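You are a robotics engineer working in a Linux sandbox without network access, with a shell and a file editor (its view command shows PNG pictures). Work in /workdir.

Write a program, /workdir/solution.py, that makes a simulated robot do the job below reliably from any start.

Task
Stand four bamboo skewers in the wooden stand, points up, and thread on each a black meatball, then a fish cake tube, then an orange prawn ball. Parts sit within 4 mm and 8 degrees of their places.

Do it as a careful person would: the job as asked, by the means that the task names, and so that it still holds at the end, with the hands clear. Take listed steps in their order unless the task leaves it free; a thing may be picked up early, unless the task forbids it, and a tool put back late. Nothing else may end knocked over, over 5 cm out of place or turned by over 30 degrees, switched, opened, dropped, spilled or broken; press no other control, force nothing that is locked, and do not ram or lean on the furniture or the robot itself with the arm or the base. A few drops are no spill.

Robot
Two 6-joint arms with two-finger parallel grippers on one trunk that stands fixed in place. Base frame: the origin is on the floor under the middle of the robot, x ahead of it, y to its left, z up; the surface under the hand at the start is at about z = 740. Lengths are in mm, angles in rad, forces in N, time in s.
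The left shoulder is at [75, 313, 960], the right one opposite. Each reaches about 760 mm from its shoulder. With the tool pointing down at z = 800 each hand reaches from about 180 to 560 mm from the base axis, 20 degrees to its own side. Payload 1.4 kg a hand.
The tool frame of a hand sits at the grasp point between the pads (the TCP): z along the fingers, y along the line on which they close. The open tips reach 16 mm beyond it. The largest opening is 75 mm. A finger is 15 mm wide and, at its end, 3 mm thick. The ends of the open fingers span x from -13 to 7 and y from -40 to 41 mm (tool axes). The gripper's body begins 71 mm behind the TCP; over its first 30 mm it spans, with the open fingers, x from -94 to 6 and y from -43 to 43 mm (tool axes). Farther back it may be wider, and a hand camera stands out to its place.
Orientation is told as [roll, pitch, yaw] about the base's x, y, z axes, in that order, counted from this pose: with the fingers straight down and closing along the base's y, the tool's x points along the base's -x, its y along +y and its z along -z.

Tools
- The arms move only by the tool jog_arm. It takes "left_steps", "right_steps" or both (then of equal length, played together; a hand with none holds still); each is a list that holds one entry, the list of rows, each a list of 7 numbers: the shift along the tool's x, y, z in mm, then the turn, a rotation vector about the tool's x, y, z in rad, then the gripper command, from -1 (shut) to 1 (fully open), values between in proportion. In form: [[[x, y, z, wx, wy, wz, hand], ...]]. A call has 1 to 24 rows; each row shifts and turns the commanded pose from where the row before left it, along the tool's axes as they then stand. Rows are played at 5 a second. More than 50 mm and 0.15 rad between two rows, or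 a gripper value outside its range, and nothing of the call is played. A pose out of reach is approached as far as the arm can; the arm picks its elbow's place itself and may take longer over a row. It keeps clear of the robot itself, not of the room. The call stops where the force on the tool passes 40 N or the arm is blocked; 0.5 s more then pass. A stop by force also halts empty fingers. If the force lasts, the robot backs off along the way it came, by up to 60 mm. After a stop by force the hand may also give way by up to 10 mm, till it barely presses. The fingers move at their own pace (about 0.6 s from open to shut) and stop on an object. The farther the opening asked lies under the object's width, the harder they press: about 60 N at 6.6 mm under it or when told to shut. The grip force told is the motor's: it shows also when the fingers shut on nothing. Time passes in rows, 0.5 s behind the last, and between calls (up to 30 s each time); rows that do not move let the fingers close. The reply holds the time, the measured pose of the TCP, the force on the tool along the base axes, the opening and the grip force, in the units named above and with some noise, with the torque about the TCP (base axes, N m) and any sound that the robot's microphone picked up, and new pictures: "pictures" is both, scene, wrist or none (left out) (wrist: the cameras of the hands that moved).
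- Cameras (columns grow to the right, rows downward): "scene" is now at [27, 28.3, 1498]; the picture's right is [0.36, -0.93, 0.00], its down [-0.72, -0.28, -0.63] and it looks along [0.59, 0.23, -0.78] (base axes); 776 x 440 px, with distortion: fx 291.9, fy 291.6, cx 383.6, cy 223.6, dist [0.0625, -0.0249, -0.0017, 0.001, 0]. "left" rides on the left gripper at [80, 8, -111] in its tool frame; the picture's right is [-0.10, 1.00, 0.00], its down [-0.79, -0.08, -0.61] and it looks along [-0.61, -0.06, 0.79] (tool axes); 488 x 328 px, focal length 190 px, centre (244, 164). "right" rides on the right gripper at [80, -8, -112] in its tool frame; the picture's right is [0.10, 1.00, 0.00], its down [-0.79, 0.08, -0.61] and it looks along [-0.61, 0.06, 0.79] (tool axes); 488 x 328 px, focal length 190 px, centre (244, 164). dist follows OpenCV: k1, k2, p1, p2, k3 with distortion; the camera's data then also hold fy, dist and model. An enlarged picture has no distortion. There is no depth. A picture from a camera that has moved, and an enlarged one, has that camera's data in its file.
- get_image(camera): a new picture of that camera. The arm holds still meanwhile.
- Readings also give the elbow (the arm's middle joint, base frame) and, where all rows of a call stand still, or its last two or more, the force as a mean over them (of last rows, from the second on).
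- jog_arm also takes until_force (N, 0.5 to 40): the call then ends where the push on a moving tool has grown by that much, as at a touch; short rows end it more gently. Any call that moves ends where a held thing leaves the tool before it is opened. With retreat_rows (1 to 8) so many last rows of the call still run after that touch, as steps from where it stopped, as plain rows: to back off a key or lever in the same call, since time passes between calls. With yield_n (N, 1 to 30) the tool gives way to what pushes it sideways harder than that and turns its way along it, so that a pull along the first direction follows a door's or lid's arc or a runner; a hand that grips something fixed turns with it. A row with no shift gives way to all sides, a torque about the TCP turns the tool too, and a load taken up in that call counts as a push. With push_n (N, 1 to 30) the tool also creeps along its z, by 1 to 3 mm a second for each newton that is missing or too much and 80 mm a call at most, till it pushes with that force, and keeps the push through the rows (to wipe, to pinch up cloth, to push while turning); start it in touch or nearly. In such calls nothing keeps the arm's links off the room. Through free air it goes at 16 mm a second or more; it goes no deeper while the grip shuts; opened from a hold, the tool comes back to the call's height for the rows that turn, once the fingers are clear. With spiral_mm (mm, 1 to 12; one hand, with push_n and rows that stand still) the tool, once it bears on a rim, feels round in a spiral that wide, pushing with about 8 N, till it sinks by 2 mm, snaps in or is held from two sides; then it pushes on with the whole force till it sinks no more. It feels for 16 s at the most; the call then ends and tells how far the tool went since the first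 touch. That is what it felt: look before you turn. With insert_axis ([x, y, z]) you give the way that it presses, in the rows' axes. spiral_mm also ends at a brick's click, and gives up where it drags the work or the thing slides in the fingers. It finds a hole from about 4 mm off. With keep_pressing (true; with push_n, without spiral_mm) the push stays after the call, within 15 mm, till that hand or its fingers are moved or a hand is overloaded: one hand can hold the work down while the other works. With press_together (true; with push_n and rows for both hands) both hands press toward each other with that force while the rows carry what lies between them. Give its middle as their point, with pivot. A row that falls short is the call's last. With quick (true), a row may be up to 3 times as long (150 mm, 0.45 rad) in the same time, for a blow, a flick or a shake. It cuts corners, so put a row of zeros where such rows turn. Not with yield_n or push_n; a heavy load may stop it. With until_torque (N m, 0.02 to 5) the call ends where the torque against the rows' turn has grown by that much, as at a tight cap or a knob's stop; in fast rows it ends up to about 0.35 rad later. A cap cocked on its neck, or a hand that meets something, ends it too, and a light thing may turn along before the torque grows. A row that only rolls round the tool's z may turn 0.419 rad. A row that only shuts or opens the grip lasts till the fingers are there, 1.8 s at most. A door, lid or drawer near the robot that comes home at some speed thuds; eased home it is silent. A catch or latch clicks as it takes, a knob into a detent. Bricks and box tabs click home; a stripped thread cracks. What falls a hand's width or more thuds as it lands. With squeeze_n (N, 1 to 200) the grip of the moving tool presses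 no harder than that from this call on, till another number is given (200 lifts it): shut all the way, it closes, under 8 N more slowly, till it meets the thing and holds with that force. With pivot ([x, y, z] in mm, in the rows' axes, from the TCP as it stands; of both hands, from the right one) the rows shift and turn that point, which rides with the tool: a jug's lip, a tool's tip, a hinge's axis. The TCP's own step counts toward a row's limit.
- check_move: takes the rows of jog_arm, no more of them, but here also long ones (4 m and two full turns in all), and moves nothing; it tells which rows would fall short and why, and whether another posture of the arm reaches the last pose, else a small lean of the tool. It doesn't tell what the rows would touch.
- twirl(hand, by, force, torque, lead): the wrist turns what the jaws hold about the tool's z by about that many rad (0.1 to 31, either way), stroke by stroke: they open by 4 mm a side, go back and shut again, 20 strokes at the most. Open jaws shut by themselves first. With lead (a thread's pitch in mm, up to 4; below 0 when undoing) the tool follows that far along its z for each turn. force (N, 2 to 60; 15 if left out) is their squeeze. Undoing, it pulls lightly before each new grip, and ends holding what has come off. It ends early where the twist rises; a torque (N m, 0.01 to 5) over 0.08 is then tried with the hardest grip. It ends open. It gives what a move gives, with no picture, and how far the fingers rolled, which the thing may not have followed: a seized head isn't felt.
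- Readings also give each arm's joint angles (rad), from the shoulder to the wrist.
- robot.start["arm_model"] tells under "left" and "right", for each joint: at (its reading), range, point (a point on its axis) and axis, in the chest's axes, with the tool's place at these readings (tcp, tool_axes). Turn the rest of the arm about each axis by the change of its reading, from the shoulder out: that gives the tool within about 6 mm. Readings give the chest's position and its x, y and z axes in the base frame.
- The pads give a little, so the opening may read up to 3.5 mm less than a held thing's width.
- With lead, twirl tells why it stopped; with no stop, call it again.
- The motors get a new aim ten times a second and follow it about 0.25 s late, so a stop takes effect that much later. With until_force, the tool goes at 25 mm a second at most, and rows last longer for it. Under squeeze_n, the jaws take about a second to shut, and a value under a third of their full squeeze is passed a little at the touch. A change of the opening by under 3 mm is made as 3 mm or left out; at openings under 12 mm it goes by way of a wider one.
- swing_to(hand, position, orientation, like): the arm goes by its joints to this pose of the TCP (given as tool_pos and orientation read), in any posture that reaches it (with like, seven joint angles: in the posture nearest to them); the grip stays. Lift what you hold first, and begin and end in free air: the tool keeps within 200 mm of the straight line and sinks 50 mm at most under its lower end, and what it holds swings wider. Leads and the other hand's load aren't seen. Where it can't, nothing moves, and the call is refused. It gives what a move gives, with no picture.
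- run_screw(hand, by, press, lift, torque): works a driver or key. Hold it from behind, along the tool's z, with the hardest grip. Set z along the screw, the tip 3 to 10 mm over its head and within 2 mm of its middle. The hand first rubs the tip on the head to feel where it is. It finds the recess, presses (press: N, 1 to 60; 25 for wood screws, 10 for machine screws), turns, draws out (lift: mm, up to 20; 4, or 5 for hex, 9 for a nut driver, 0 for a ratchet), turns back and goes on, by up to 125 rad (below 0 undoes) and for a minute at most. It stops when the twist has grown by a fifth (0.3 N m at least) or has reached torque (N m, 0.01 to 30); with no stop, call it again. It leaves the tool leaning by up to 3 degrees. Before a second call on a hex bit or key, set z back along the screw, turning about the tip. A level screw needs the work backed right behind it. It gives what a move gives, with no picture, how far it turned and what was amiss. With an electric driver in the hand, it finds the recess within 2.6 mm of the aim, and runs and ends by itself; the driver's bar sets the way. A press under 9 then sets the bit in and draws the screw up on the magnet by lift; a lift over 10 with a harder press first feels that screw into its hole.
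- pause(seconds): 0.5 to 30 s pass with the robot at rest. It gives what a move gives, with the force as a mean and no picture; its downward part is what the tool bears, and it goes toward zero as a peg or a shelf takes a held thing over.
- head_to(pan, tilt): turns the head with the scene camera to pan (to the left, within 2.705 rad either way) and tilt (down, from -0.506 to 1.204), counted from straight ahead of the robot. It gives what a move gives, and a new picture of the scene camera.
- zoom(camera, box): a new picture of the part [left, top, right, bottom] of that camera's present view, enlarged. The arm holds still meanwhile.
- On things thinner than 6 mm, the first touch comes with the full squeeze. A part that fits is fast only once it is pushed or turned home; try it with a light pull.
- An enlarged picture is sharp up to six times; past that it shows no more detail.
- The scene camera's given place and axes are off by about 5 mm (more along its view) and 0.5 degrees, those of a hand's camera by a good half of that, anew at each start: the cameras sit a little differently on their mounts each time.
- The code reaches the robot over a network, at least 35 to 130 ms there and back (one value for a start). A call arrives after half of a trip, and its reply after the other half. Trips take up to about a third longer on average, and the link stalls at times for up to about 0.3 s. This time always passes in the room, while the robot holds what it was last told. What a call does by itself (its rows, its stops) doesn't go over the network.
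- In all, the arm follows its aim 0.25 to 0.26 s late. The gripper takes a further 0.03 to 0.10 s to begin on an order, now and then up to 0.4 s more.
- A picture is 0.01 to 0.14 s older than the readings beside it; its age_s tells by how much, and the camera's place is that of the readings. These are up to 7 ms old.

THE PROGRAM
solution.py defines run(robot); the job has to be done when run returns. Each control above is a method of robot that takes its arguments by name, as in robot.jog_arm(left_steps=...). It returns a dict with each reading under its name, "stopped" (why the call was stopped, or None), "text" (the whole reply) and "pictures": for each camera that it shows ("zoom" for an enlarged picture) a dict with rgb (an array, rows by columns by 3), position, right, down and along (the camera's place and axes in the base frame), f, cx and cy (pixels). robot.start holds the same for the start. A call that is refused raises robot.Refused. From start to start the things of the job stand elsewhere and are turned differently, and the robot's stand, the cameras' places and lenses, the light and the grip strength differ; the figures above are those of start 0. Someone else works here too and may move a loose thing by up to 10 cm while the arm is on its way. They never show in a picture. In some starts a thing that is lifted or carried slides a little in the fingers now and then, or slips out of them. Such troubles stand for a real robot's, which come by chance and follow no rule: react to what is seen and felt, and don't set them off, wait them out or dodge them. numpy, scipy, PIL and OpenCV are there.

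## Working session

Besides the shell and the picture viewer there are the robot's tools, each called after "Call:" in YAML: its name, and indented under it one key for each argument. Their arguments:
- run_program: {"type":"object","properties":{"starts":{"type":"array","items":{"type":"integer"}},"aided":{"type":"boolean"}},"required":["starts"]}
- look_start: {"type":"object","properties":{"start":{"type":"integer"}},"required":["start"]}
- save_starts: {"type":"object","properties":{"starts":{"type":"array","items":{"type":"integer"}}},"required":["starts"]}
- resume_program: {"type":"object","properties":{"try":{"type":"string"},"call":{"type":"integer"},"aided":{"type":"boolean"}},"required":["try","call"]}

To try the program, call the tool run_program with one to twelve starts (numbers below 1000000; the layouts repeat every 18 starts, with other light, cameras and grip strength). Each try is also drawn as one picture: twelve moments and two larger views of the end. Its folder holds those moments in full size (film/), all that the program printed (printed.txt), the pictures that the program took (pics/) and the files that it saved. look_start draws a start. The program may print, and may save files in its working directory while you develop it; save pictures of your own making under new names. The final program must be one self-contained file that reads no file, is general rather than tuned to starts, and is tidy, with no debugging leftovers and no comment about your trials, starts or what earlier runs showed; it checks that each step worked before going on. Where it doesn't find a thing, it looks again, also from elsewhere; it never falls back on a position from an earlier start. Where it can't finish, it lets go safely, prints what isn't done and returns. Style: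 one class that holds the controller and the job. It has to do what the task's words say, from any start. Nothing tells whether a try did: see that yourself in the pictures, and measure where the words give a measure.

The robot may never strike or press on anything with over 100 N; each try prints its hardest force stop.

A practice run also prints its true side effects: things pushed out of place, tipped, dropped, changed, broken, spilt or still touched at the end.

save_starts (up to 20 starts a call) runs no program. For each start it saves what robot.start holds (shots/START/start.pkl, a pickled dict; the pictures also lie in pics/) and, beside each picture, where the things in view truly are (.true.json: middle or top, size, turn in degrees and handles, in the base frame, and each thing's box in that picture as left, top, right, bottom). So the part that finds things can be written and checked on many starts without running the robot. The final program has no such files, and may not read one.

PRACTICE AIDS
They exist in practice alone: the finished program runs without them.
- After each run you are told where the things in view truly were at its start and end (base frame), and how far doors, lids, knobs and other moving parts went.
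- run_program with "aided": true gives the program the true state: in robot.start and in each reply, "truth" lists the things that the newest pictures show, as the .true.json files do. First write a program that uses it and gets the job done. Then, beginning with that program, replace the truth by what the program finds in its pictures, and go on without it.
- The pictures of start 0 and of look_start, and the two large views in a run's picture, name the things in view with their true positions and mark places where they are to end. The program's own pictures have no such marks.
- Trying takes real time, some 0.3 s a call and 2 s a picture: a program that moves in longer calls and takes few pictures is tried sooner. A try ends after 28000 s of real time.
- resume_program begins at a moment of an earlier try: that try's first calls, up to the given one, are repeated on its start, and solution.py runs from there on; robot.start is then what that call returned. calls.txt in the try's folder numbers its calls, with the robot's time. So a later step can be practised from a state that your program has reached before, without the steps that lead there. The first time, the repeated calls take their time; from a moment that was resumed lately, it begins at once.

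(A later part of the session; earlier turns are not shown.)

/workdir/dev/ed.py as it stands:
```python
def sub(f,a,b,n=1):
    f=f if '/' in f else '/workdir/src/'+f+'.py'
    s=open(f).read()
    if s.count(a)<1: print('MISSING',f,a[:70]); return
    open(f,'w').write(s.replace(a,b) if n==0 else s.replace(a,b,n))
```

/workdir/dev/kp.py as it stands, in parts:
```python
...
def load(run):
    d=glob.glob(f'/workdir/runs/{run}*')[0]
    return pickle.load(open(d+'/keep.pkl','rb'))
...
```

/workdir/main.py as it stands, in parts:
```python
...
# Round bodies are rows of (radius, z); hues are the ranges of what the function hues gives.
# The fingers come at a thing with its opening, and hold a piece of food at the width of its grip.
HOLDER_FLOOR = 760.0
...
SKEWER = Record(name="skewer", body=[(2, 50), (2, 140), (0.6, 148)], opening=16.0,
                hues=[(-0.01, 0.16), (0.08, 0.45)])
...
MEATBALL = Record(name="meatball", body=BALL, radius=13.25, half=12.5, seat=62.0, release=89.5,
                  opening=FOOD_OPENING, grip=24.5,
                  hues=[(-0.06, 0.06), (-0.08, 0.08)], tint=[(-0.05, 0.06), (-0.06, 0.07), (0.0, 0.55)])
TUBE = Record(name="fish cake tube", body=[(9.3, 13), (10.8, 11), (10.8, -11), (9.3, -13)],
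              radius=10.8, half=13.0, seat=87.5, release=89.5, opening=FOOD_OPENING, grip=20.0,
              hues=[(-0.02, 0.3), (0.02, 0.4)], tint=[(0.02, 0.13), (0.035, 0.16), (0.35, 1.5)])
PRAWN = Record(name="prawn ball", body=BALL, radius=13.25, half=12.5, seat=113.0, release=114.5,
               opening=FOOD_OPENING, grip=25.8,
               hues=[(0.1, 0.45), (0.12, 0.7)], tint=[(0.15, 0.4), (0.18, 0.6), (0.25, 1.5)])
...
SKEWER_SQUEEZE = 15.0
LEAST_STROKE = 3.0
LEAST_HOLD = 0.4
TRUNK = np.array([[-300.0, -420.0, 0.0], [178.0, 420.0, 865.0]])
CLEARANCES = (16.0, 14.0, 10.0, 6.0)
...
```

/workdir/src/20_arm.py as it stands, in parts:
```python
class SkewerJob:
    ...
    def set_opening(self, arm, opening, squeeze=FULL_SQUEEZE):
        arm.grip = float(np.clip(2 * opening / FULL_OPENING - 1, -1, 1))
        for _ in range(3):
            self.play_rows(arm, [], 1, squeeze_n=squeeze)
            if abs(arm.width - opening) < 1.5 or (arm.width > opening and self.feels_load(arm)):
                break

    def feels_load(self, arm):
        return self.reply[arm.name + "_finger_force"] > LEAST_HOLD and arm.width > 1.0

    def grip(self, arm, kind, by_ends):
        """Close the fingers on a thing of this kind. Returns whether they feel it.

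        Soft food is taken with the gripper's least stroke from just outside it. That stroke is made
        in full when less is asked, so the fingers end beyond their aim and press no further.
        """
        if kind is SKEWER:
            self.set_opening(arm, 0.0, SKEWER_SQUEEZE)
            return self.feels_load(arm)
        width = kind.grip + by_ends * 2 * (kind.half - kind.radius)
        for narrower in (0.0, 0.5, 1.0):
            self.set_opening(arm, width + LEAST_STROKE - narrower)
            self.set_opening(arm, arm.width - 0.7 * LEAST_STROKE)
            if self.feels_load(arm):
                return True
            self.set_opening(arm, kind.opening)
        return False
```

```bash
cd /workdir && cat > solution.py <<'E'
def run(robot):
    def g(w, **k):
        r = robot.jog_arm(right_steps=[[[0,0,0,0,0,0,2*w/75-1]]], squeeze_n=200)
        print('%.1f>%.1f/%.1f' % (w, r['right_gripper_width'], r['right_finger_force']), end=' ')
        return r['right_gripper_width']
    w = robot.start['right_gripper_width']
    g(w + 1.0); print()
    for n in range(5):
        for ask in (28.3, 27.8, 27.4, 27.0, 26.5):
            g(39); w = g(ask); g(w + 1.0); print()
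    g(39)
E

```

```text
(no output)
```

Call:
resume_program:
  try: "042_start94"
  call: 409

```text
start 94: the program ran to its end; ended at 600 s after 77 calls; force stops 0; side effects: sk black0 broken; picture: runs/047_start94/film.png
truly, at the start (base frame, mm): bamboo skewer middle [662.0, -220.0, 834.0], turned -90.0 degrees; pierced meatball middle [406.0, 128.0, 762.0], turned -129.0 degrees; fish cake tube middle [575.0, -101.0, 763.0], turned 49.0 degrees; pierced prawn ball middle [353.0, -186.0, 752.0], turned -43.0 degrees; bamboo skewer middle [662.0, -260.0, 834.0], turned -90.0 degrees; pierced meatball middle [379.0, 210.0, 753.0], turned -159.0 degrees; fish cake tube middle [556.0, 262.0, 763.0], turned 45.0 degrees; pierced prawn ball middle [491.0, -239.0, 762.0], turned 83.0 degrees; bamboo skewer middle [662.0, -300.0, 834.0], turned -90.0 degrees; pierced meatball middle [459.0, 268.0, 762.0], turned 18.0 degrees; fish cake tube middle [582.0, 50.0, 763.0], turned -88.0 degrees; pierced prawn ball middle [367.0, -272.0, 752.0], turned 95.0 degrees; bamboo skewer middle [662.0, -340.0, 834.0], turned -90.0 degrees; pierced meatball middle [531.0, 184.0, 762.0], turned -121.0 degrees; fish cake tube middle [593.0, 304.0, 763.0], turned 148.0 degrees; pierced prawn ball middle [438.0, -205.0, 762.0], turned 10.0 degrees
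truly, at the end (base frame, mm): pierced meatball middle [404.0, 129.0, 762.0], turned -126.0 degrees; fish cake tube middle [575.0, -101.0, 763.0], turned 49.0 degrees; pierced prawn ball middle [353.0, -186.0, 752.0], turned -43.0 degrees; fish cake tube middle [556.0, 262.0, 763.0], turned 45.0 degrees; pierced prawn ball middle [491.0, -239.0, 762.0], turned 83.0 degrees; pierced meatball middle [477.0, 34.0, 824.0], turned -9.0 degrees; fish cake tube middle [582.0, 50.0, 763.0], turned -88.0 degrees; pierced prawn ball middle [367.0, -272.0, 752.0], turned 95.0 degrees; bamboo skewer middle [477.0, 34.0, 836.0], turned -90.0 degrees; pierced prawn ball middle [438.0, -205.0, 762.0], turned 10.0 degrees; skewer stand middle [477.0, -40.0, 769.0], turned -90.0 degrees; white work board middle [552.0, -40.0, 763.0], turned -90.0 degrees; red t-shirt middle [343.0, 452.0, 784.0], its own corners (two of the hem, then the upper outer ends) [[351.0, 358.0, 743.0], [324.0, 462.0, 742.0], [471.0, 371.0, 752.0], [283.0, 383.0, 741.0]], the middle of its top edge [375.0, 562.0, 745.0], 12% lying open; skewer leaflet middle [822.0, -40.0, 873.0], turned -90.0 degrees
27.9>26.9/0.1 
39.0>39.0/0.0 28.3>28.1/0.0 29.1>28.1/0.1 
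39.0>39.0/0.2 27.8>28.1/0.0 29.1>28.1/0.0 
39.0>39.0/0.0 27.4>27.3/0.2 28.3>27.3/0.5 
39.0>39.4/0.2 27.0>27.3/0.1 28.3>27.3/0.2 
39.0>39.4/0.1 26.5>26.1/0.7 27.1>26.1/0.6 
39.0>39.4/0.1 28.3>28.5/0.1 29.5>28.5/0.1 
39.0>39.4/0.0 27.8>28.5/0.0 29.5>28.5/0.2 
39.0>39.4/0.1 27.4>27.3/0.0 28.3>27.3/0.2 
39.0>39.4/0.0 27.0>27.3/0.1 28.3>27.3/0.2 
39.0>39.4/0.1 26.5>26.5/0.1 27.5>26.5/0.6 
39.0>39.4/0.0 28.3>28.5/0.1 29.5>28.5/0.0 
39.0>39.4/0.1 27.8>27.3/0.1 28.3>27.3/0.3 
39.0>39.4/0.1 27.4>27.3/0.0 28.3>27.3/0.0 
39.0>39.4/0.0 27.0>27.3/0.0 28.3>27.3/0.0 
39.0>39.4/0.0 26.5>26.5/0.4 27.5>26.5/0.2 
39.0>38.6/0.0 28.3>28.5/0.1 29.5>28.5/0.0 
39.0>38.6/0.0 27.8>27.7/0.0 28.7>27.7/0.0 
39.0>38.6/0.1 27.4>27.7/0.1 28.7>27.7/0.0 
39.0>38.6/0.0 27.0>26.5/0.1 27.5>26.5/0.2 
39.0>38.6/0.0 26.5>26.5/0.8 27.5>26.5/0.6 
39.0>38.6/0.0 28.3>28.9/0.0 29.9>28.9/0.0 
39.0>38.6/0.0 27.8>27.7/0.0 28.7>27.7/0.0 
39.0>38.6/0.1 27.4>27.7/0.0 28.7>27.7/0.0 
39.0>38.6/0.0 27.0>26.9/0.4 27.9>26.9/0.5 
39.0>38.6/0.0 26.5>26.1/0.0 27.1>26.1/0.0 
39.0>39.4/0.0
```

```bash
cd /workdir && grep -n "kind\.grip\|\.grip\b" src/*.py dev/hooks.py dev/fault.py; cat dev/ed.py; python3 - <<'E'
import pickle,glob,numpy as np
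from collections import OrderedDict, Counter
C={}
for f in sorted(glob.glob('runs/046*/grips.pkl')):
    D=pickle.load(open(f,'rb'))
    for k,i,a,d,nar,r in D:
        if d=='esc':
            acted = abs(r[2][1]-r[1][1])>0.3 or r[2][3]>1.25
            C.setdefault(k,{}).setdefault(r[1][1],[]).append(int(acted))
for k,v in C.items():
    print(k, ' '.join('%.1f:%d/%d'%(w,sum(x),len(x)) for w,x in sorted(v.items())))
E
```

```text
src/20_arm.py:35:        arm.tool_fix, arm.grip, arm.width, arm.load = np.eye(4), 1.0, FULL_OPENING, None
src/20_arm.py:147:                rows.append(np.r_[np.round(step[:3, 3], 4), np.round(turn_vector(step[:3, :3]), 6), arm.grip].tolist())
src/20_arm.py:247:        arm.grip = float(np.clip(2 * opening / FULL_OPENING - 1, -1, 1))
src/20_arm.py:265:        width = kind.grip + by_ends * 2 * (kind.half - kind.radius)
src/60_handle.py:36:        if not self.grip(arm, thing.kind, by_ends):
dev/fault.py:30:            g = arm.grip
def sub(f,a,b,n=1):
    f=f if '/' in f else '/workdir/src/'+f+'.py'
    s=open(f).read()
    if s.count(a)<1: print('MISSING',f,a[:70]); return
    open(f,'w').write(s.replace(a,b) if n==0 else s.replace(a,b,n))
meatball 26.1:2/5 26.2:1/1 26.4:1/1 26.5:1/12 26.8:0/3 26.9:0/5 27.1:1/1 27.3:4/10 27.5:0/1 27.7:0/15 27.9:0/4 28.1:0/2
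fish cake tube 21.4:0/6 21.6:0/11 21.8:4/26 22.0:0/14 22.2:0/35 22.4:0/10 22.6:0/37 22.7:0/11 22.9:0/12 23.0:0/23 23.1:0/13 23.3:0/7 23.4:0/9 23.5:0/1
prawn ball 27.3:0/4 27.5:0/3 27.7:0/34 27.9:0/32 28.1:0/42 28.2:0/17 28.4:0/22 28.5:0/24 28.6:0/16 28.8:0/17 28.9:0/15 29.0:0/2 29.2:0/10 29.3:0/2
```

```bash
cd /workdir && python3 - <<'E'
import sys; sys.path.insert(0,'dev')
from ed import sub
s=open('src/20_arm.py').read()
i=s.index('    def grip(self, arm, kind, by_ends):')
s=s[:i]+'''    def close_up(self, arm, kind, width):
        """Close the fingers to just over this width, touching nothing. Returns whether they stand free there."""
        for wider in (0.4, 0.5, 0.7, 0.9, 1.2):
            if arm.width < kind.opening - LEAST_STROKE:
                self.set_opening(arm, kind.opening)
            self.set_opening(arm, width + wider)
            if arm.width >= width and self.reply[arm.name + "_finger_force"] < LEAST_TOUCH:
                return True
        return False

    def grip(self, arm, kind, by_ends):
        """Close the fingers on a thing of this kind. Returns whether they feel it.

        Soft food is taken with the gripper's least stroke from just clear of it. That stroke is made
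        in full when less is asked, so the fingers end beyond their aim and press no further.
        """
        if kind is SKEWER:
            self.set_opening(arm, 0.0, SKEWER_SQUEEZE)
            return self.feels_load(arm)
        for narrower in (0.0, 0.0, 0.5, 1.0):
            if self.close_up(arm, kind, kind.clear + by_ends * 2 * (kind.half - kind.radius) - narrower):
                self.set_opening(arm, arm.width - 0.7 * LEAST_STROKE)
                if self.feels_load(arm):
                    return True
        return False
'''
open('src/20_arm.py','w').write(s)
sub('01_const','LEAST_HOLD = 0.4\n','LEAST_TOUCH = 0.25\nLEAST_HOLD = 0.4\n')
sub('00_head','grip=24.5','clear=27.5'); sub('00_head','grip=20.0','clear=22.6'); sub('00_head','grip=25.8','clear=28.4')
sub('00_head',"# The fingers come at a thing with its opening, and hold a piece of food at the width of its grip.","# The fingers come at a thing with its opening; at the width clear they don't yet touch a piece of food.")
E
dev/build.sh dev/hooks.py; cat dev/sum.py | head -40; sed -n 20,45p dev/fault.py
```

```text
import sys,re,glob,numpy as np
for run in sys.argv[1:]:
  for d in sorted(glob.glob(f'/workdir/runs/{run}*')):
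    L=open(d+'/log.txt').read().splitlines()
    n=lambda k:sum(k in l for l in L)
    slips=[];top=0;held=False
    for l in L:
        if ' thread ' in l or 'insert_skewer' in l or 'set_down' in l: held=True
        if 'STEP' in l or 'let_go' in l: held=False
        m=re.search(r'(c\d+) +fit#(\d+) (\w+).*moved \[(.*?)\] \[(.*?)\]',l)
        if m and held and (np.linalg.norm([float(x) for x in m[4].split()])>3.0): slips.append(m[1]+m[3][0]+'#'+m[2])
    print(d.split('/')[-1],'straighten',n('straighten'),'thread',n(' thread '),'sights',n('sight_threading'),'setdown',n('set_down'),'TEXT',[re.search(r'c\d+',l)[0] for l in L if 'TEXT' in l],'slips',slips,[re.sub(' +',' ',l)[:90] for l in L if 'RAISE' in l][:4])
        super().deliver(arm)
    def run(s):
        try: super().run()
        except KeyboardInterrupt: s.finish(False)
    def drive(s, arm, path):
        if s.pending and arm.load is not None:
            what, share = s.pending; s.pending = None
            cut = max(1, int(share * len(path)))
            ok = super().drive(arm, path[:cut])
            s.say('INJECT', what, fmt(arm.load))
            g = arm.grip
            s.robot.jog_arm(**{arm.name + '_steps': [[[0, 0, 0, 0, 0, 0, (arm.width + 8) / 37.5 - 1]] * 3]})
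            s.take_readings(s.robot.jog_arm(**{arm.name + '_steps': [[[0, 0, 0, 0, 0, 0, g]] * 2]}))
            if cut >= len(path): return ok
            path = path[cut:]
        return super().drive(arm, path)
    def find_food(s, wide, close_view):
        if s.fault and s.fault[0][0] == 'blind' and s.left.calibrated and wide.pose[2, 3] > 1300: s.say('BLIND'); return
        super().find_food(wide, close_view)
    def do_next_step(s):
        r = super().do_next_step(); s.n['steps'] = s.n.get('steps', 0) + 1
        if s.fault and s.fault[0][0] == 'blind' and s.n['steps'] in (2, 14, 24) : s.survey()
        return r
```

Call:
run_program:
  starts: [94,100,101,102,103,104]
  aided: true

```text
start 94: the program ran to its end; ended at 945 s after 743 calls; force stops 0; side effects: none; picture: runs/048_start94/film.png
truly, at the start (base frame, mm): bamboo skewer middle [662.0, -220.0, 834.0], turned -90.0 degrees; pierced meatball middle [406.0, 128.0, 762.0], turned -129.0 degrees; fish cake tube middle [575.0, -101.0, 763.0], turned 49.0 degrees; pierced prawn ball middle [353.0, -186.0, 752.0], turned -43.0 degrees; bamboo skewer middle [662.0, -260.0, 834.0], turned -90.0 degrees; pierced meatball middle [379.0, 210.0, 753.0], turned -159.0 degrees; fish cake tube middle [556.0, 262.0, 763.0], turned 45.0 degrees; pierced prawn ball middle [491.0, -239.0, 762.0], turned 83.0 degrees; bamboo skewer middle [662.0, -300.0, 834.0], turned -90.0 degrees; pierced meatball middle [459.0, 268.0, 762.0], turned 18.0 degrees; fish cake tube middle [582.0, 50.0, 763.0], turned -88.0 degrees; pierced prawn ball middle [367.0, -272.0, 752.0], turned 95.0 degrees; bamboo skewer middle [662.0, -340.0, 834.0], turned -90.0 degrees; pierced meatball middle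 [531.0, 184.0, 762.0], turned -121.0 degrees; fish cake tube middle [593.0, 304.0, 763.0], turned 148.0 degrees; pierced prawn ball middle [438.0, -205.0, 762.0], turned 10.0 degrees
truly, at the end (base frame, mm): bamboo skewer middle [477.0, -115.0, 836.0], turned -93.0 degrees; pierced meatball middle [477.0, -65.0, 824.0], turned -110.0 degrees; fish cake tube middle [475.0, -63.0, 849.0], turned 109.0 degrees; pierced prawn ball middle [477.0, -115.0, 875.0], turned -40.0 degrees; bamboo skewer middle [477.0, -65.0, 836.0], turned -90.0 degrees; pierced meatball middle [477.0, -115.0, 824.0], turned 137.0 degrees; fish cake tube middle [478.0, -14.0, 849.0], turned 47.0 degrees; pierced prawn ball middle [476.0, -16.0, 875.0], turned 85.0 degrees; bamboo skewer middle [477.0, -15.0, 836.0], turned -92.0 degrees; pierced meatball middle [477.0, 34.0, 824.0], turned -21.0 degrees; fish cake tube middle [477.0, -115.0, 849.0], turned -120.0 degrees; pierced prawn ball middle [477.0, 35.0, 875.0], turned 104.0 degrees; bamboo skewer middle [477.0, 35.0, 836.0], turned -92.0 degrees; pierced meatball middle [478.0, -16.0, 824.0], turned -108.0 degrees; fish cake tube middle [478.0, 33.0, 849.0], turned 112.0 degrees; pierced prawn ball middle [476.0, -66.0, 875.0], turned 13.0 degrees
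Looking again, as the right arm finds no free way to [ 475. -114.  956.].
All four skewers stand in the stand, each with a meatball, a tube and a prawn ball.
WORST 2.9 mm 1 deg clock 945 calls 742 pics 326 cpu 70

start 100: the program ran to its end; ended at 130 s after 72 calls; force stops 0; side effects: none; picture: runs/048_start100/film.png
truly, at the start (base frame, mm): bamboo skewer middle [662.0, -120.0, 834.0], turned -90.0 degrees; pierced meatball middle [369.0, 306.0, 752.0], turned -48.0 degrees; fish cake tube middle [639.0, 79.0, 763.0], turned -84.0 degrees; pierced prawn ball middle [398.0, -34.0, 762.0], turned 3.0 degrees; bamboo skewer middle [662.0, -160.0, 834.0], turned -90.0 degrees; pierced meatball middle [461.0, 340.0, 762.0], turned -148.0 degrees; fish cake tube middle [568.0, 313.0, 763.0], turned 143.0 degrees; pierced prawn ball middle [399.0, 61.0, 762.0], turned 22.0 degrees; pierced meatball middle [342.0, 155.0, 753.0], turned 58.0 degrees; fish cake tube middle [682.0, 77.0, 763.0], turned 1.0 degrees; pierced prawn ball middle [364.0, -163.0, 752.0], turned -132.0 degrees; pierced meatball middle [493.0, 208.0, 762.0], turned 75.0 degrees; fish cake tube middle [676.0, 374.0, 763.0], turned 132.0 degrees; pierced prawn ball middle [439.0, -169.0, 762.0], turned -25.0 degrees; skewer stand middle [477.0, 60.0, 769.0], turned -90.0 degrees; white work board middle [552.0, 60.0, 763.0], turned -90.0 degrees
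truly, at the end (base frame, mm): bamboo skewer middle [662.0, -120.0, 834.0], turned -90.0 degrees; pierced meatball middle [369.0, 306.0, 752.0], turned -48.0 degrees; fish cake tube middle [639.0, 79.0, 763.0], turned -84.0 degrees; pierced prawn ball middle [398.0, -34.0, 762.0], turned 3.0 degrees; bamboo skewer middle [662.0, -160.0, 834.0], turned -90.0 degrees; pierced meatball middle [461.0, 340.0, 762.0], turned -148.0 degrees; fish cake tube middle [568.0, 313.0, 763.0], turned 143.0 degrees; pierced prawn ball middle [399.0, 61.0, 762.0], turned 22.0 degrees; bamboo skewer middle [662.0, -200.0, 834.0], turned -90.0 degrees; pierced meatball middle [342.0, 155.0, 753.0], turned 58.0 degrees; fish cake tube middle [682.0, 77.0, 763.0], turned 1.0 degrees; pierced prawn ball middle [364.0, -163.0, 752.0], turned -132.0 degrees; bamboo skewer middle [662.0, -240.0, 834.0], turned -90.0 degrees; pierced meatball middle [493.0, 208.0, 762.0], turned 75.0 degrees; fish cake tube middle [676.0, 374.0, 763.0], turned 132.0 degrees; pierced prawn ball middle [439.0, -169.0, 762.0], turned -25.0 degrees
Looking again, as it found no way there; nothing moved.
Looking again, as the right arm finds no free way to [ 250. -470. 1000.].
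Looking again, as the right arm finds no free way to [ 250. -470. 1000.].
Looking again, as the right arm finds no free way to [ 250. -470. 1000.].
Looking again, as the right arm finds no free way to [ 250. -470. 1000.].
Looking again, as the right arm finds no free way to [ 250. -470. 1000.].
Looking again, as the right arm finds no free way to [ 250. -470. 1000.].
Looking again, as the right arm finds no free way to [ 250. -470. 1000.].
Looking again, as the right arm finds no free way to [ 250. -470. 1000.].
Looking again, as the right arm finds no free way to [ 250. -470. 1000.].
Looking again, as the right arm finds no free way to [ 250. -470. 1000.].
Looking again, as the right arm finds no free way to [ 250. -470. 1000.].
Looking again, as the right arm finds no free way to [ 250. -470. 1000.].
Looking again, as the right arm finds no free way to [ 250. -470. 1000.].
While finishing: the right arm finds no free way to [ 250. -470. 1000.].
While finishing: the right arm finds no free way to [ 250. -470. 1000.].
Not done: 4 skewer(s) to stand, 4 meatball(s) to thread, 4 fish cake tube(s) to thread, 4 prawn ball(s) to thread, the last check.
WORST 315.0 mm 59 deg clock 100 calls 70 pics 43 cpu 63

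start 101: the program ran to its end; ended at 938 s after 753 calls; force stops 0; side effects: none; picture: runs/048_start101/film.png
truly, at the start (base frame, mm): bamboo skewer middle [662.0, -120.0, 834.0], turned -90.0 degrees; pierced meatball middle [360.0, 290.0, 752.0], turned -128.0 degrees; fish cake tube middle [616.0, -4.0, 763.0], turned -124.0 degrees; pierced prawn ball middle [364.0, -8.0, 752.0], turned -100.0 degrees; bamboo skewer middle [662.0, -160.0, 834.0], turned -90.0 degrees; pierced meatball middle [393.0, 184.0, 762.0], turned -70.0 degrees; pierced prawn ball middle [379.0, -64.0, 752.0], turned 159.0 degrees; bamboo skewer middle [662.0, -200.0, 834.0], turned -90.0 degrees; pierced meatball middle [329.0, 235.0, 753.0], turned 160.0 degrees; fish cake tube middle [613.0, 61.0, 763.0], turned -17.0 degrees; pierced prawn ball middle [349.0, -138.0, 752.0], turned 160.0 degrees; bamboo skewer middle [662.0, -240.0, 834.0], turned -90.0 degrees; pierced meatball middle [539.0, 360.0, 762.0], turned 156.0 degrees; fish cake tube middle [700.0, 352.0, 763.0], turned -106.0 degrees; pierced prawn ball middle [515.0, -225.0, 762.0], turned 122.0 degrees; skewer stand middle [477.0, 60.0, 769.0], turned -90.0 degrees
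truly, at the end (base frame, mm): bamboo skewer middle [477.0, -15.0, 836.0], turned -94.0 degrees; pierced meatball middle [478.0, -15.0, 824.0], turned -92.0 degrees; fish cake tube middle [478.0, 35.0, 849.0], turned -144.0 degrees; pierced prawn ball middle [477.0, 85.0, 875.0], turned -93.0 degrees; bamboo skewer middle [478.0, 35.0, 836.0], turned -91.0 degrees; pierced meatball middle [477.0, 135.0, 824.0], turned -73.0 degrees; fish cake tube middle [477.0, 134.0, 849.0], turned -17.0 degrees; pierced prawn ball middle [477.0, 135.0, 875.0], turned -95.0 degrees; bamboo skewer middle [477.0, 86.0, 836.0], turned -89.0 degrees; pierced meatball middle [477.0, 86.0, 824.0], turned -112.0 degrees; fish cake tube middle [478.0, 84.0, 849.0], turned 33.0 degrees; pierced prawn ball middle [478.0, -15.0, 875.0], turned 165.0 degrees; bamboo skewer middle [477.0, 135.0, 836.0], turned -89.0 degrees; pierced meatball middle [478.0, 35.0, 824.0], turned 152.0 degrees; fish cake tube middle [477.0, -15.0, 849.0], turned -107.0 degrees; pierced prawn ball middle [477.0, 35.0, 875.0], turned 127.0 degrees
All four skewers stand in the stand, each with a meatball, a tube and a prawn ball.
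WORST 1.5 mm 2 deg clock 938 calls 752 pics 334 cpu 72

start 102: the program ran to its end; ended at 874 s after 735 calls; force stops 0; side effects: none; picture: runs/048_start102/film.png
truly, at the start (base frame, mm): bamboo skewer middle [662.0, -120.0, 834.0], turned -90.0 degrees; pierced meatball middle [479.0, 369.0, 762.0], turned -42.0 degrees; fish cake tube middle [575.0, 272.0, 763.0], turned 170.0 degrees; pierced prawn ball middle [431.0, -143.0, 762.0], turned 70.0 degrees; bamboo skewer middle [662.0, -160.0, 834.0], turned -90.0 degrees; pierced meatball middle [346.0, 322.0, 752.0], turned -155.0 degrees; fish cake tube middle [575.0, 314.0, 763.0], turned 18.0 degrees; pierced prawn ball middle [511.0, -89.0, 762.0], turned -49.0 degrees; bamboo skewer middle [662.0, -200.0, 834.0], turned -90.0 degrees; pierced meatball middle [340.0, 74.0, 753.0], turned 67.0 degrees; fish cake tube middle [646.0, 6.0, 763.0], turned 97.0 degrees; pierced prawn ball middle [358.0, -193.0, 753.0], turned -139.0 degrees; bamboo skewer middle [662.0, -240.0, 834.0], turned -90.0 degrees; pierced meatball middle [338.0, 133.0, 752.0], turned -39.0 degrees; fish cake tube middle [655.0, 401.0, 763.0], turned -23.0 degrees; pierced prawn ball middle [352.0, -102.0, 752.0], turned 72.0 degrees
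truly, at the end (base frame, mm): bamboo skewer middle [477.0, -15.0, 836.0], turned -93.0 degrees; pierced meatball middle [477.0, 86.0, 824.0], turned -55.0 degrees; fish cake tube middle [476.0, 135.0, 849.0], turned 102.0 degrees; pierced prawn ball middle [477.0, 35.0, 875.0], turned 62.0 degrees; bamboo skewer middle [477.0, 35.0, 836.0], turned -91.0 degrees; pierced meatball middle [477.0, -15.0, 824.0], turned -113.0 degrees; fish cake tube middle [477.0, 86.0, 849.0], turned 8.0 degrees; pierced prawn ball middle [477.0, -15.0, 875.0], turned -75.0 degrees; bamboo skewer middle [477.0, 85.0, 836.0], turned -90.0 degrees; pierced meatball middle [477.0, 135.0, 824.0], turned 116.0 degrees; fish cake tube middle [479.0, -15.0, 849.0], turned 141.0 degrees; pierced prawn ball middle [478.0, 135.0, 875.0], turned -24.0 degrees; bamboo skewer middle [477.0, 135.0, 836.0], turned -89.0 degrees; pierced meatball middle [478.0, 36.0, 824.0], turned 8.0 degrees; fish cake tube middle [477.0, 35.0, 849.0], turned -32.0 degrees; pierced prawn ball middle [476.0, 85.0, 875.0], turned 55.0 degrees
All four skewers stand in the stand, each with a meatball, a tube and a prawn ball.
WORST 2.1 mm 1 deg clock 874 calls 734 pics 338 cpu 76

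start 103: the program ran to its end; ended at 795 s after 693 calls; force stops 0; side effects: none; picture: runs/048_start103/film.png
truly, at the start (base frame, mm): bamboo skewer middle [662.0, -70.0, 834.0], turned -90.0 degrees; pierced meatball middle [365.0, 252.0, 752.0], turned 169.0 degrees; fish cake tube middle [619.0, 228.0, 763.0], turned 95.0 degrees; pierced prawn ball middle [349.0, 52.0, 752.0], turned -75.0 degrees; bamboo skewer middle [662.0, -110.0, 834.0], turned -90.0 degrees; pierced meatball middle [395.0, 349.0, 762.0], turned -64.0 degrees; fish cake tube middle [548.0, 409.0, 763.0], turned -140.0 degrees; pierced prawn ball middle [526.0, -119.0, 762.0], turned 117.0 degrees; bamboo skewer middle [662.0, -150.0, 834.0], turned -90.0 degrees; pierced meatball middle [408.0, 401.0, 762.0], turned 125.0 degrees; fish cake tube middle [689.0, 194.0, 763.0], turned 172.0 degrees; pierced prawn ball middle [487.0, -48.0, 762.0], turned 14.0 degrees; bamboo skewer middle [662.0, -190.0, 834.0], turned -90.0 degrees; pierced meatball middle [374.0, 149.0, 752.0], turned -14.0 degrees; fish cake tube middle [651.0, 448.0, 763.0], turned -112.0 degrees; pierced prawn ball middle [375.0, -15.0, 752.0], turned 179.0 degrees
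truly, at the end (base frame, mm): bamboo skewer middle [477.0, 35.0, 836.0], turned -94.0 degrees; pierced meatball middle [477.0, 135.0, 824.0], turned -179.0 degrees; fish cake tube middle [477.0, 134.0, 849.0], turned 106.0 degrees; pierced prawn ball middle [478.0, 185.0, 875.0], turned -51.0 degrees; bamboo skewer middle [477.0, 85.0, 836.0], turned -90.0 degrees; pierced meatball middle [477.0, 185.0, 824.0], turned -87.0 degrees; fish cake tube middle [477.0, 184.0, 849.0], turned -164.0 degrees; pierced prawn ball middle [477.0, 84.0, 875.0], turned 114.0 degrees; bamboo skewer middle [477.0, 135.0, 836.0], turned -90.0 degrees; pierced meatball middle [477.0, 86.0, 824.0], turned 105.0 degrees; fish cake tube middle [478.0, 35.0, 849.0], turned -176.0 degrees; pierced prawn ball middle [477.0, 136.0, 875.0], turned 8.0 degrees; bamboo skewer middle [477.0, 185.0, 836.0], turned -89.0 degrees; pierced meatball middle [476.0, 36.0, 824.0], turned 4.0 degrees; fish cake tube middle [477.0, 85.0, 849.0], turned -129.0 degrees; pierced prawn ball middle [477.0, 35.0, 875.0], turned -148.0 degrees
Looking again, as the prawn ball is no longer where it was seen.
All four skewers stand in the stand, each with a meatball, a tube and a prawn ball.
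WORST 1.4 mm 0 deg clock 795 calls 692 pics 313 cpu 54

start 104: the program ran to its end; ended at 960 s after 813 calls; force stops 0; side effects: none; picture: runs/048_start104/film.png
truly, at the start (base frame, mm): bamboo skewer middle [662.0, -220.0, 834.0], turned -90.0 degrees; pierced meatball middle [459.0, 302.0, 762.0], turned 23.0 degrees; fish cake tube middle [633.0, 127.0, 763.0], turned 175.0 degrees; pierced prawn ball middle [400.0, -75.0, 762.0], turned -85.0 degrees; bamboo skewer middle [662.0, -260.0, 834.0], turned -90.0 degrees; pierced meatball middle [349.0, 5.0, 752.0], turned -31.0 degrees; fish cake tube middle [563.0, 211.0, 763.0], turned -141.0 degrees; pierced prawn ball middle [379.0, -159.0, 753.0], turned -101.0 degrees; pierced meatball middle [379.0, 74.0, 752.0], turned 126.0 degrees; fish cake tube middle [567.0, -98.0, 763.0], turned 132.0 degrees; pierced prawn ball middle [335.0, -244.0, 753.0], turned 139.0 degrees; pierced meatball middle [352.0, 166.0, 752.0], turned -77.0 degrees; fish cake tube middle [699.0, 230.0, 763.0], turned 31.0 degrees; pierced prawn ball middle [351.0, -91.0, 752.0], turned 12.0 degrees; red t-shirt middle [342.0, 452.0, 784.0], its own corners (two of the hem, then the upper outer ends) [[350.0, 358.0, 743.0], [323.0, 462.0, 742.0], [471.0, 371.0, 752.0], [283.0, 383.0, 741.0]], the middle of its top edge [374.0, 562.0, 745.0], 12% lying open; skewer stand middle [477.0, -40.0, 769.0], turned -90.0 degrees
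truly, at the end (base frame, mm): bamboo skewer middle [477.0, -115.0, 836.0], turned -94.0 degrees; pierced meatball middle [478.0, 35.0, 824.0], turned -11.0 degrees; fish cake tube middle [476.0, -65.0, 849.0], turned -176.0 degrees; pierced prawn ball middle [478.0, -114.0, 875.0], turned -83.0 degrees; bamboo skewer middle [477.0, -65.0, 836.0], turned -90.0 degrees; pierced meatball middle [477.0, -114.0, 824.0], turned -55.0 degrees; fish cake tube middle [477.0, 34.0, 849.0], turned -166.0 degrees; pierced prawn ball middle [478.0, 35.0, 875.0], turned 53.0 degrees; bamboo skewer middle [478.0, -15.0, 836.0], turned -90.0 degrees; pierced meatball middle [478.0, -15.0, 824.0], turned 125.0 degrees; fish cake tube middle [476.0, -14.0, 849.0], turned -170.0 degrees; pierced prawn ball middle [478.0, -65.0, 875.0], turned 92.0 degrees; bamboo skewer middle [477.0, 35.0, 836.0], turned -90.0 degrees; pierced meatball middle [478.0, -65.0, 824.0], turned -45.0 degrees; fish cake tube middle [478.0, -114.0, 849.0], turned 39.0 degrees; pierced prawn ball middle [478.0, -15.0, 875.0], turned -14.0 degrees
All four skewers stand in the stand, each with a meatball, a tube and a prawn ball.
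WORST 1.5 mm 0 deg clock 960 calls 812 pics 359 cpu 83
```

View /workdir/runs/048_start100/film.png

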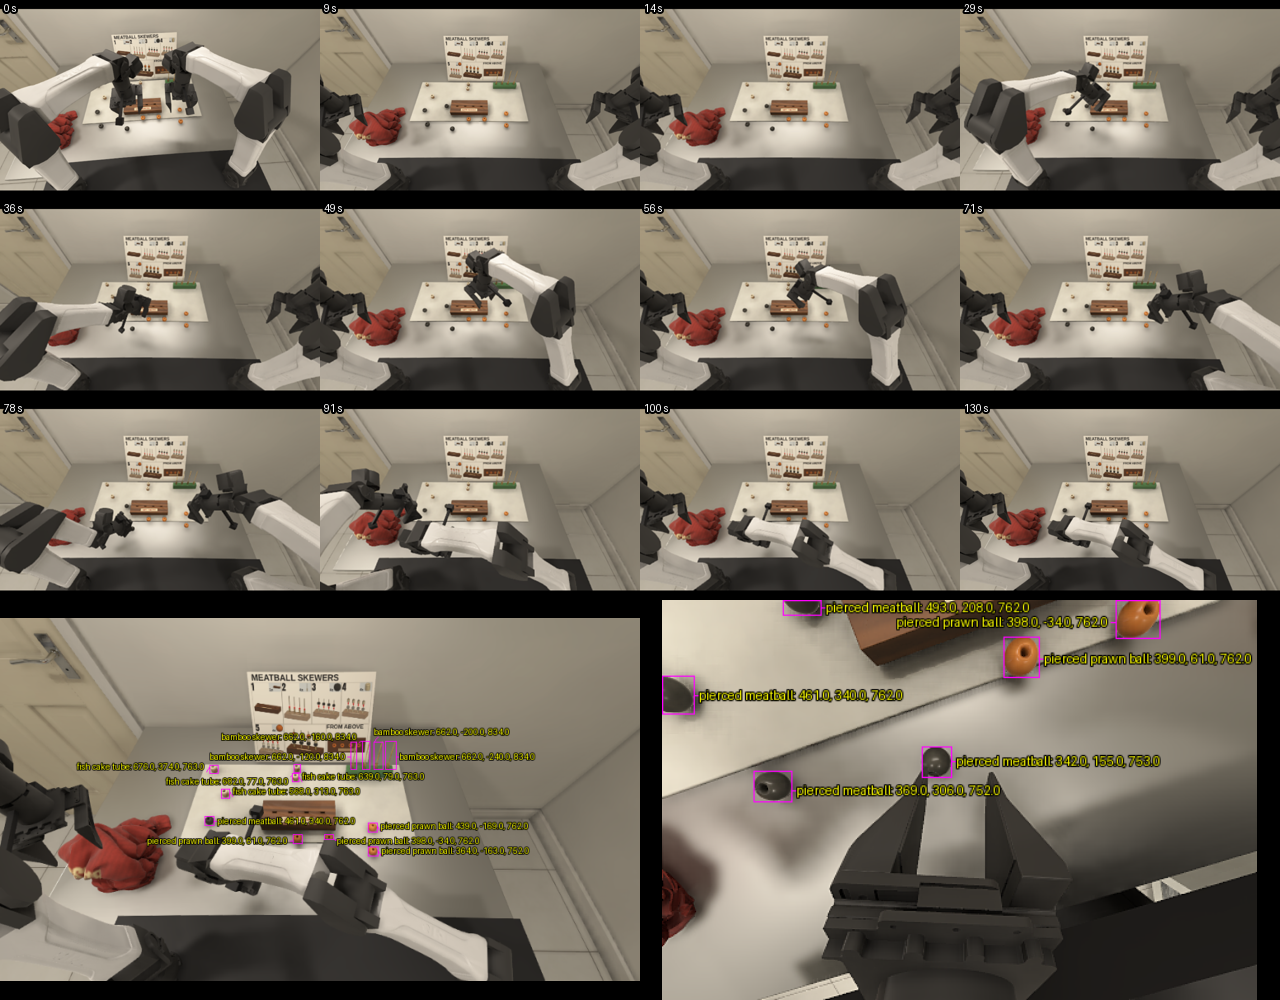

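```bash
cd /workdir && grep -v "fit#\|found" runs/048_start100/log.txt | cut -c1-230 | head -90 | tail -62; tail -12 runs/048_start100/calls.txt
```

```text
  39.8 c36   STEP
  39.8 c36   calibrate right
  39.8 c36    travel left P[ 250.  470. 1000.] z[ 0.  0. -1.]
  44.0 c37     drive left 15 dq [-1162  -397    39   502    29   -57] err [ 3.3  0.4  0.6  3.6 -2.2  0.9] [ 0.04 -1.59 -0.02] F [-0.7, -3.0, -1.7] w 74.9 0.1 
  44.8 c38    opening right 75.0 () -> 74.9 0.1 
  44.8 c38    travel right P[395.8 -19.8 960. ] z[ 0.19  0.18 -0.96]
  49.4 c39     drive right 18 dq [1396  478 -498 -260  -31  138] err [ 4.4 -1.7  3.2  8.1  1.6  3. ] [-3.22 -0.36 -0.34] F [-5.7, -4.8, -2.4] w 74.9 0.0 
  50.2 c40    look#10 right True [ -2.45 -11.97  -2.53] [-2.27  3.92 -3.43]
  50.2 c41    travel right P[379.5 -28.9 900. ] z[ 0.47  0.42 -0.78]
  52.8 c42     drive right 6 dq [   24  -406   930 -1028     7    -1] err [ 2.1 -1.4  1.  -6.1 13.6  0.5] [ 1.64 -0.36  1.04] F [4.0, 2.9, 0.4] w 74.9 0.0 
  53.6 c43    look#11 right True [ 0.41 -1.95 -4.67] [-0.03  0.07  0.47]
  53.6 c44    travel right P[436.2 -22.  900. ] z[ 0.21  0.4  -0.89]
  56.0 c45     drive right 5 dq [-104  344 -572  499 -207 -418] err [-2.5  3.4  3.9 -1.2 -2.7 -3.6] [-0.23 -1.23 -2.67] F [-5.1, -2.6, -0.6] w 74.9 0.0 
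  56.8 c46    look#12 right True [ 0.01 -1.24 -0.98] [-0.12  0.08  0.18]
  56.8 c47    travel right P[396.   30.9 890. ] z[ 0.51  0.18 -0.84]
  59.6 c48     drive right 8 dq [ 239  -46  122 -172  481  884] err [  0.6   6.3 -12.2   8.5  -6.9   2.1] [-0.18  2.12  0.27] F [-3.1, -5.0, -0.5] w 74.9 0.2 
  60.4 c49    look#13 right True [-0.56  0.78 -0.41] [-0.08  0.03  0.09]
  60.4 c50    travel right P[418.2  12.8 880. ] z[ 0.57  0.44 -0.69]
  62.6 c51     drive right 5 dq [-105 -138  376 -536 -199 -384] err [-3.6 -2.6  1.8  1.9 -1.7 -4.4] [ 0.55 -1.73  0.24] F [2.1, 3.6, -0.2] w 74.9 0.0 
  63.3 c52    look#14 right True [ 0.07  0.68 -0.41] [0.04 0.01 0.15]
  63.3 c53    travel right P[400.2  -5.4 870. ] z[ 0.09  0.08 -0.99]
  66.1 c54     drive right 8 dq [ -19  441 -836 1079  -60  -28] err [-1.4  4.3 -4.3 -0.2 -2.9 -3.2] [ 0.85  0.36 -0.78] F [-1.7, 0.0, 1.0] w 74.9 0.1 
  66.8 c55    look#15 right True [ 0.47 -0.93 -1.21] [-0.02  0.04  0.04]
  66.8 c56   STEP
  66.8 c56   fetch_food plan(left meatball[343.8 155.9 752.5] 1.59) None
  66.8 c56    watch right
  66.8 c56     travel right P[ 326.4 -157.2  985. ] z[ 0.41  0.58 -0.71]
  70.6 c57      drive right 8 dq [ -375 -1194  1100  -478  -413  -481] err [ -2.3  -8.9  16.4 -15.2   4.1  -3.1] [ 0.14 -1.52 -1.9 ] F [4.2, 2.0, 2.7] w 74.9 0.1 
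  71.4 c58     opening right 75.0 () -> 74.9 0.1 
  72.2 c59     look#16 right True [-0.92 -0.59  0.65] [ 0.33 -0.26 -0.05]
  73.2 c60    opening left 39.0 () -> 38.8 0.0 
  73.2 c60    travel left P[327.9 170.2 803.1] z[ 0.57 -0.51 -0.64]
  77.9 c61     drive left 18 dq [  977     4  1204 -2038  -337  -106] err [ -3.    8.4   6.2 -10.6  -2.9  -6.1] [-1.55  1.14 -2.27] F [0.5, 0.3, 2.8] w 38.8 0.1 
  78.7 c62    look#17 left True [-0.9   0.33  0.26] [-0.29  0.12  0.04]
  78.7 c63   STEP
  78.7 c63   fetch_food plan(right meatball[342.1 154.9 752.8] 0.88) None
  78.7 c63    watch left
  78.7 c63     travel left P[326.4 277.  985. ] z[ 0.41 -0.58 -0.71]
  82.4 c64      drive left 8 dq [-498 -414 -689 1541 -365 -724] err [ 1.4 -2.7  1.9  3.9  9.2  4.7] [-1.58  0.63 -0.88] F [-2.7, -3.1, -2.2] w 38.8 0.0 
  83.4 c65     opening left 75.0 () -> 74.9 0.0 
  84.2 c66     look#19 left True [-0.31  0.9   1.42] [ 0.01 -0.12 -0.11]
  85.2 c67    opening right 39.0 () -> 38.8 0.1 
  85.2 c67    travel right P[353.7 149.8 806.5] z[ 0.39 -0.17 -0.91]
  93.5 c69   recover
  93.5 c69   survey
  93.5 c69    travel right P[ 250. -470. 1000.] z[ 0.  0. -1.]
  93.5 c69     travel left P[ 250.  470. 1000.] z[ 0.  0. -1.]
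  99.7 c70      drive left 22 dq [-468  388 -505  502  712  845] err [ 1.   0.3  0.1 -0.  -3.2  2.1] [ 0.53 -0.69 -0.11] F [-3.0, -2.1, -2.5] w 74.9 0.2 
  99.7 c70     RAISE the right arm finds no free way to [ 250. -470. 1000.]
  99.7 c70   recover
  99.7 c70   survey
  99.7 c70    travel right P[ 250. -470. 1000.] z[ 0.  0. -1.]
  99.7 c70     RAISE the right arm finds no free way to [ 250. -470. 1000.]
  99.7 c70   recover
  99.7 c70   survey
  99.7 c70    travel right P[ 250. -470. 1000.] z[ 0.  0. -1.]
  99.7 c70     RAISE the right arm finds no free way to [ 250. -470. 1000.]
  99.7 c70   recover
  99.7 c70   survey
  99.7 c70    travel right P[ 250. -470. 1000.] z[ 0.  0. -1.]
  99.7 c70     RAISE the right arm finds no free way to [ 250. -470. 1000.]
  99.7 c70   recover
60 73.2 s jog_arm
61 77.9 s jog_arm
62 78.7 s jog_arm
63 78.8 s zoom
64 82.4 s jog_arm
65 83.4 s jog_arm
66 84.2 s jog_arm
67 85.2 s jog_arm
68 91.1 s jog_arm
69 93.5 s jog_arm
70 99.7 s jog_arm
71 129.8 s get_image
```

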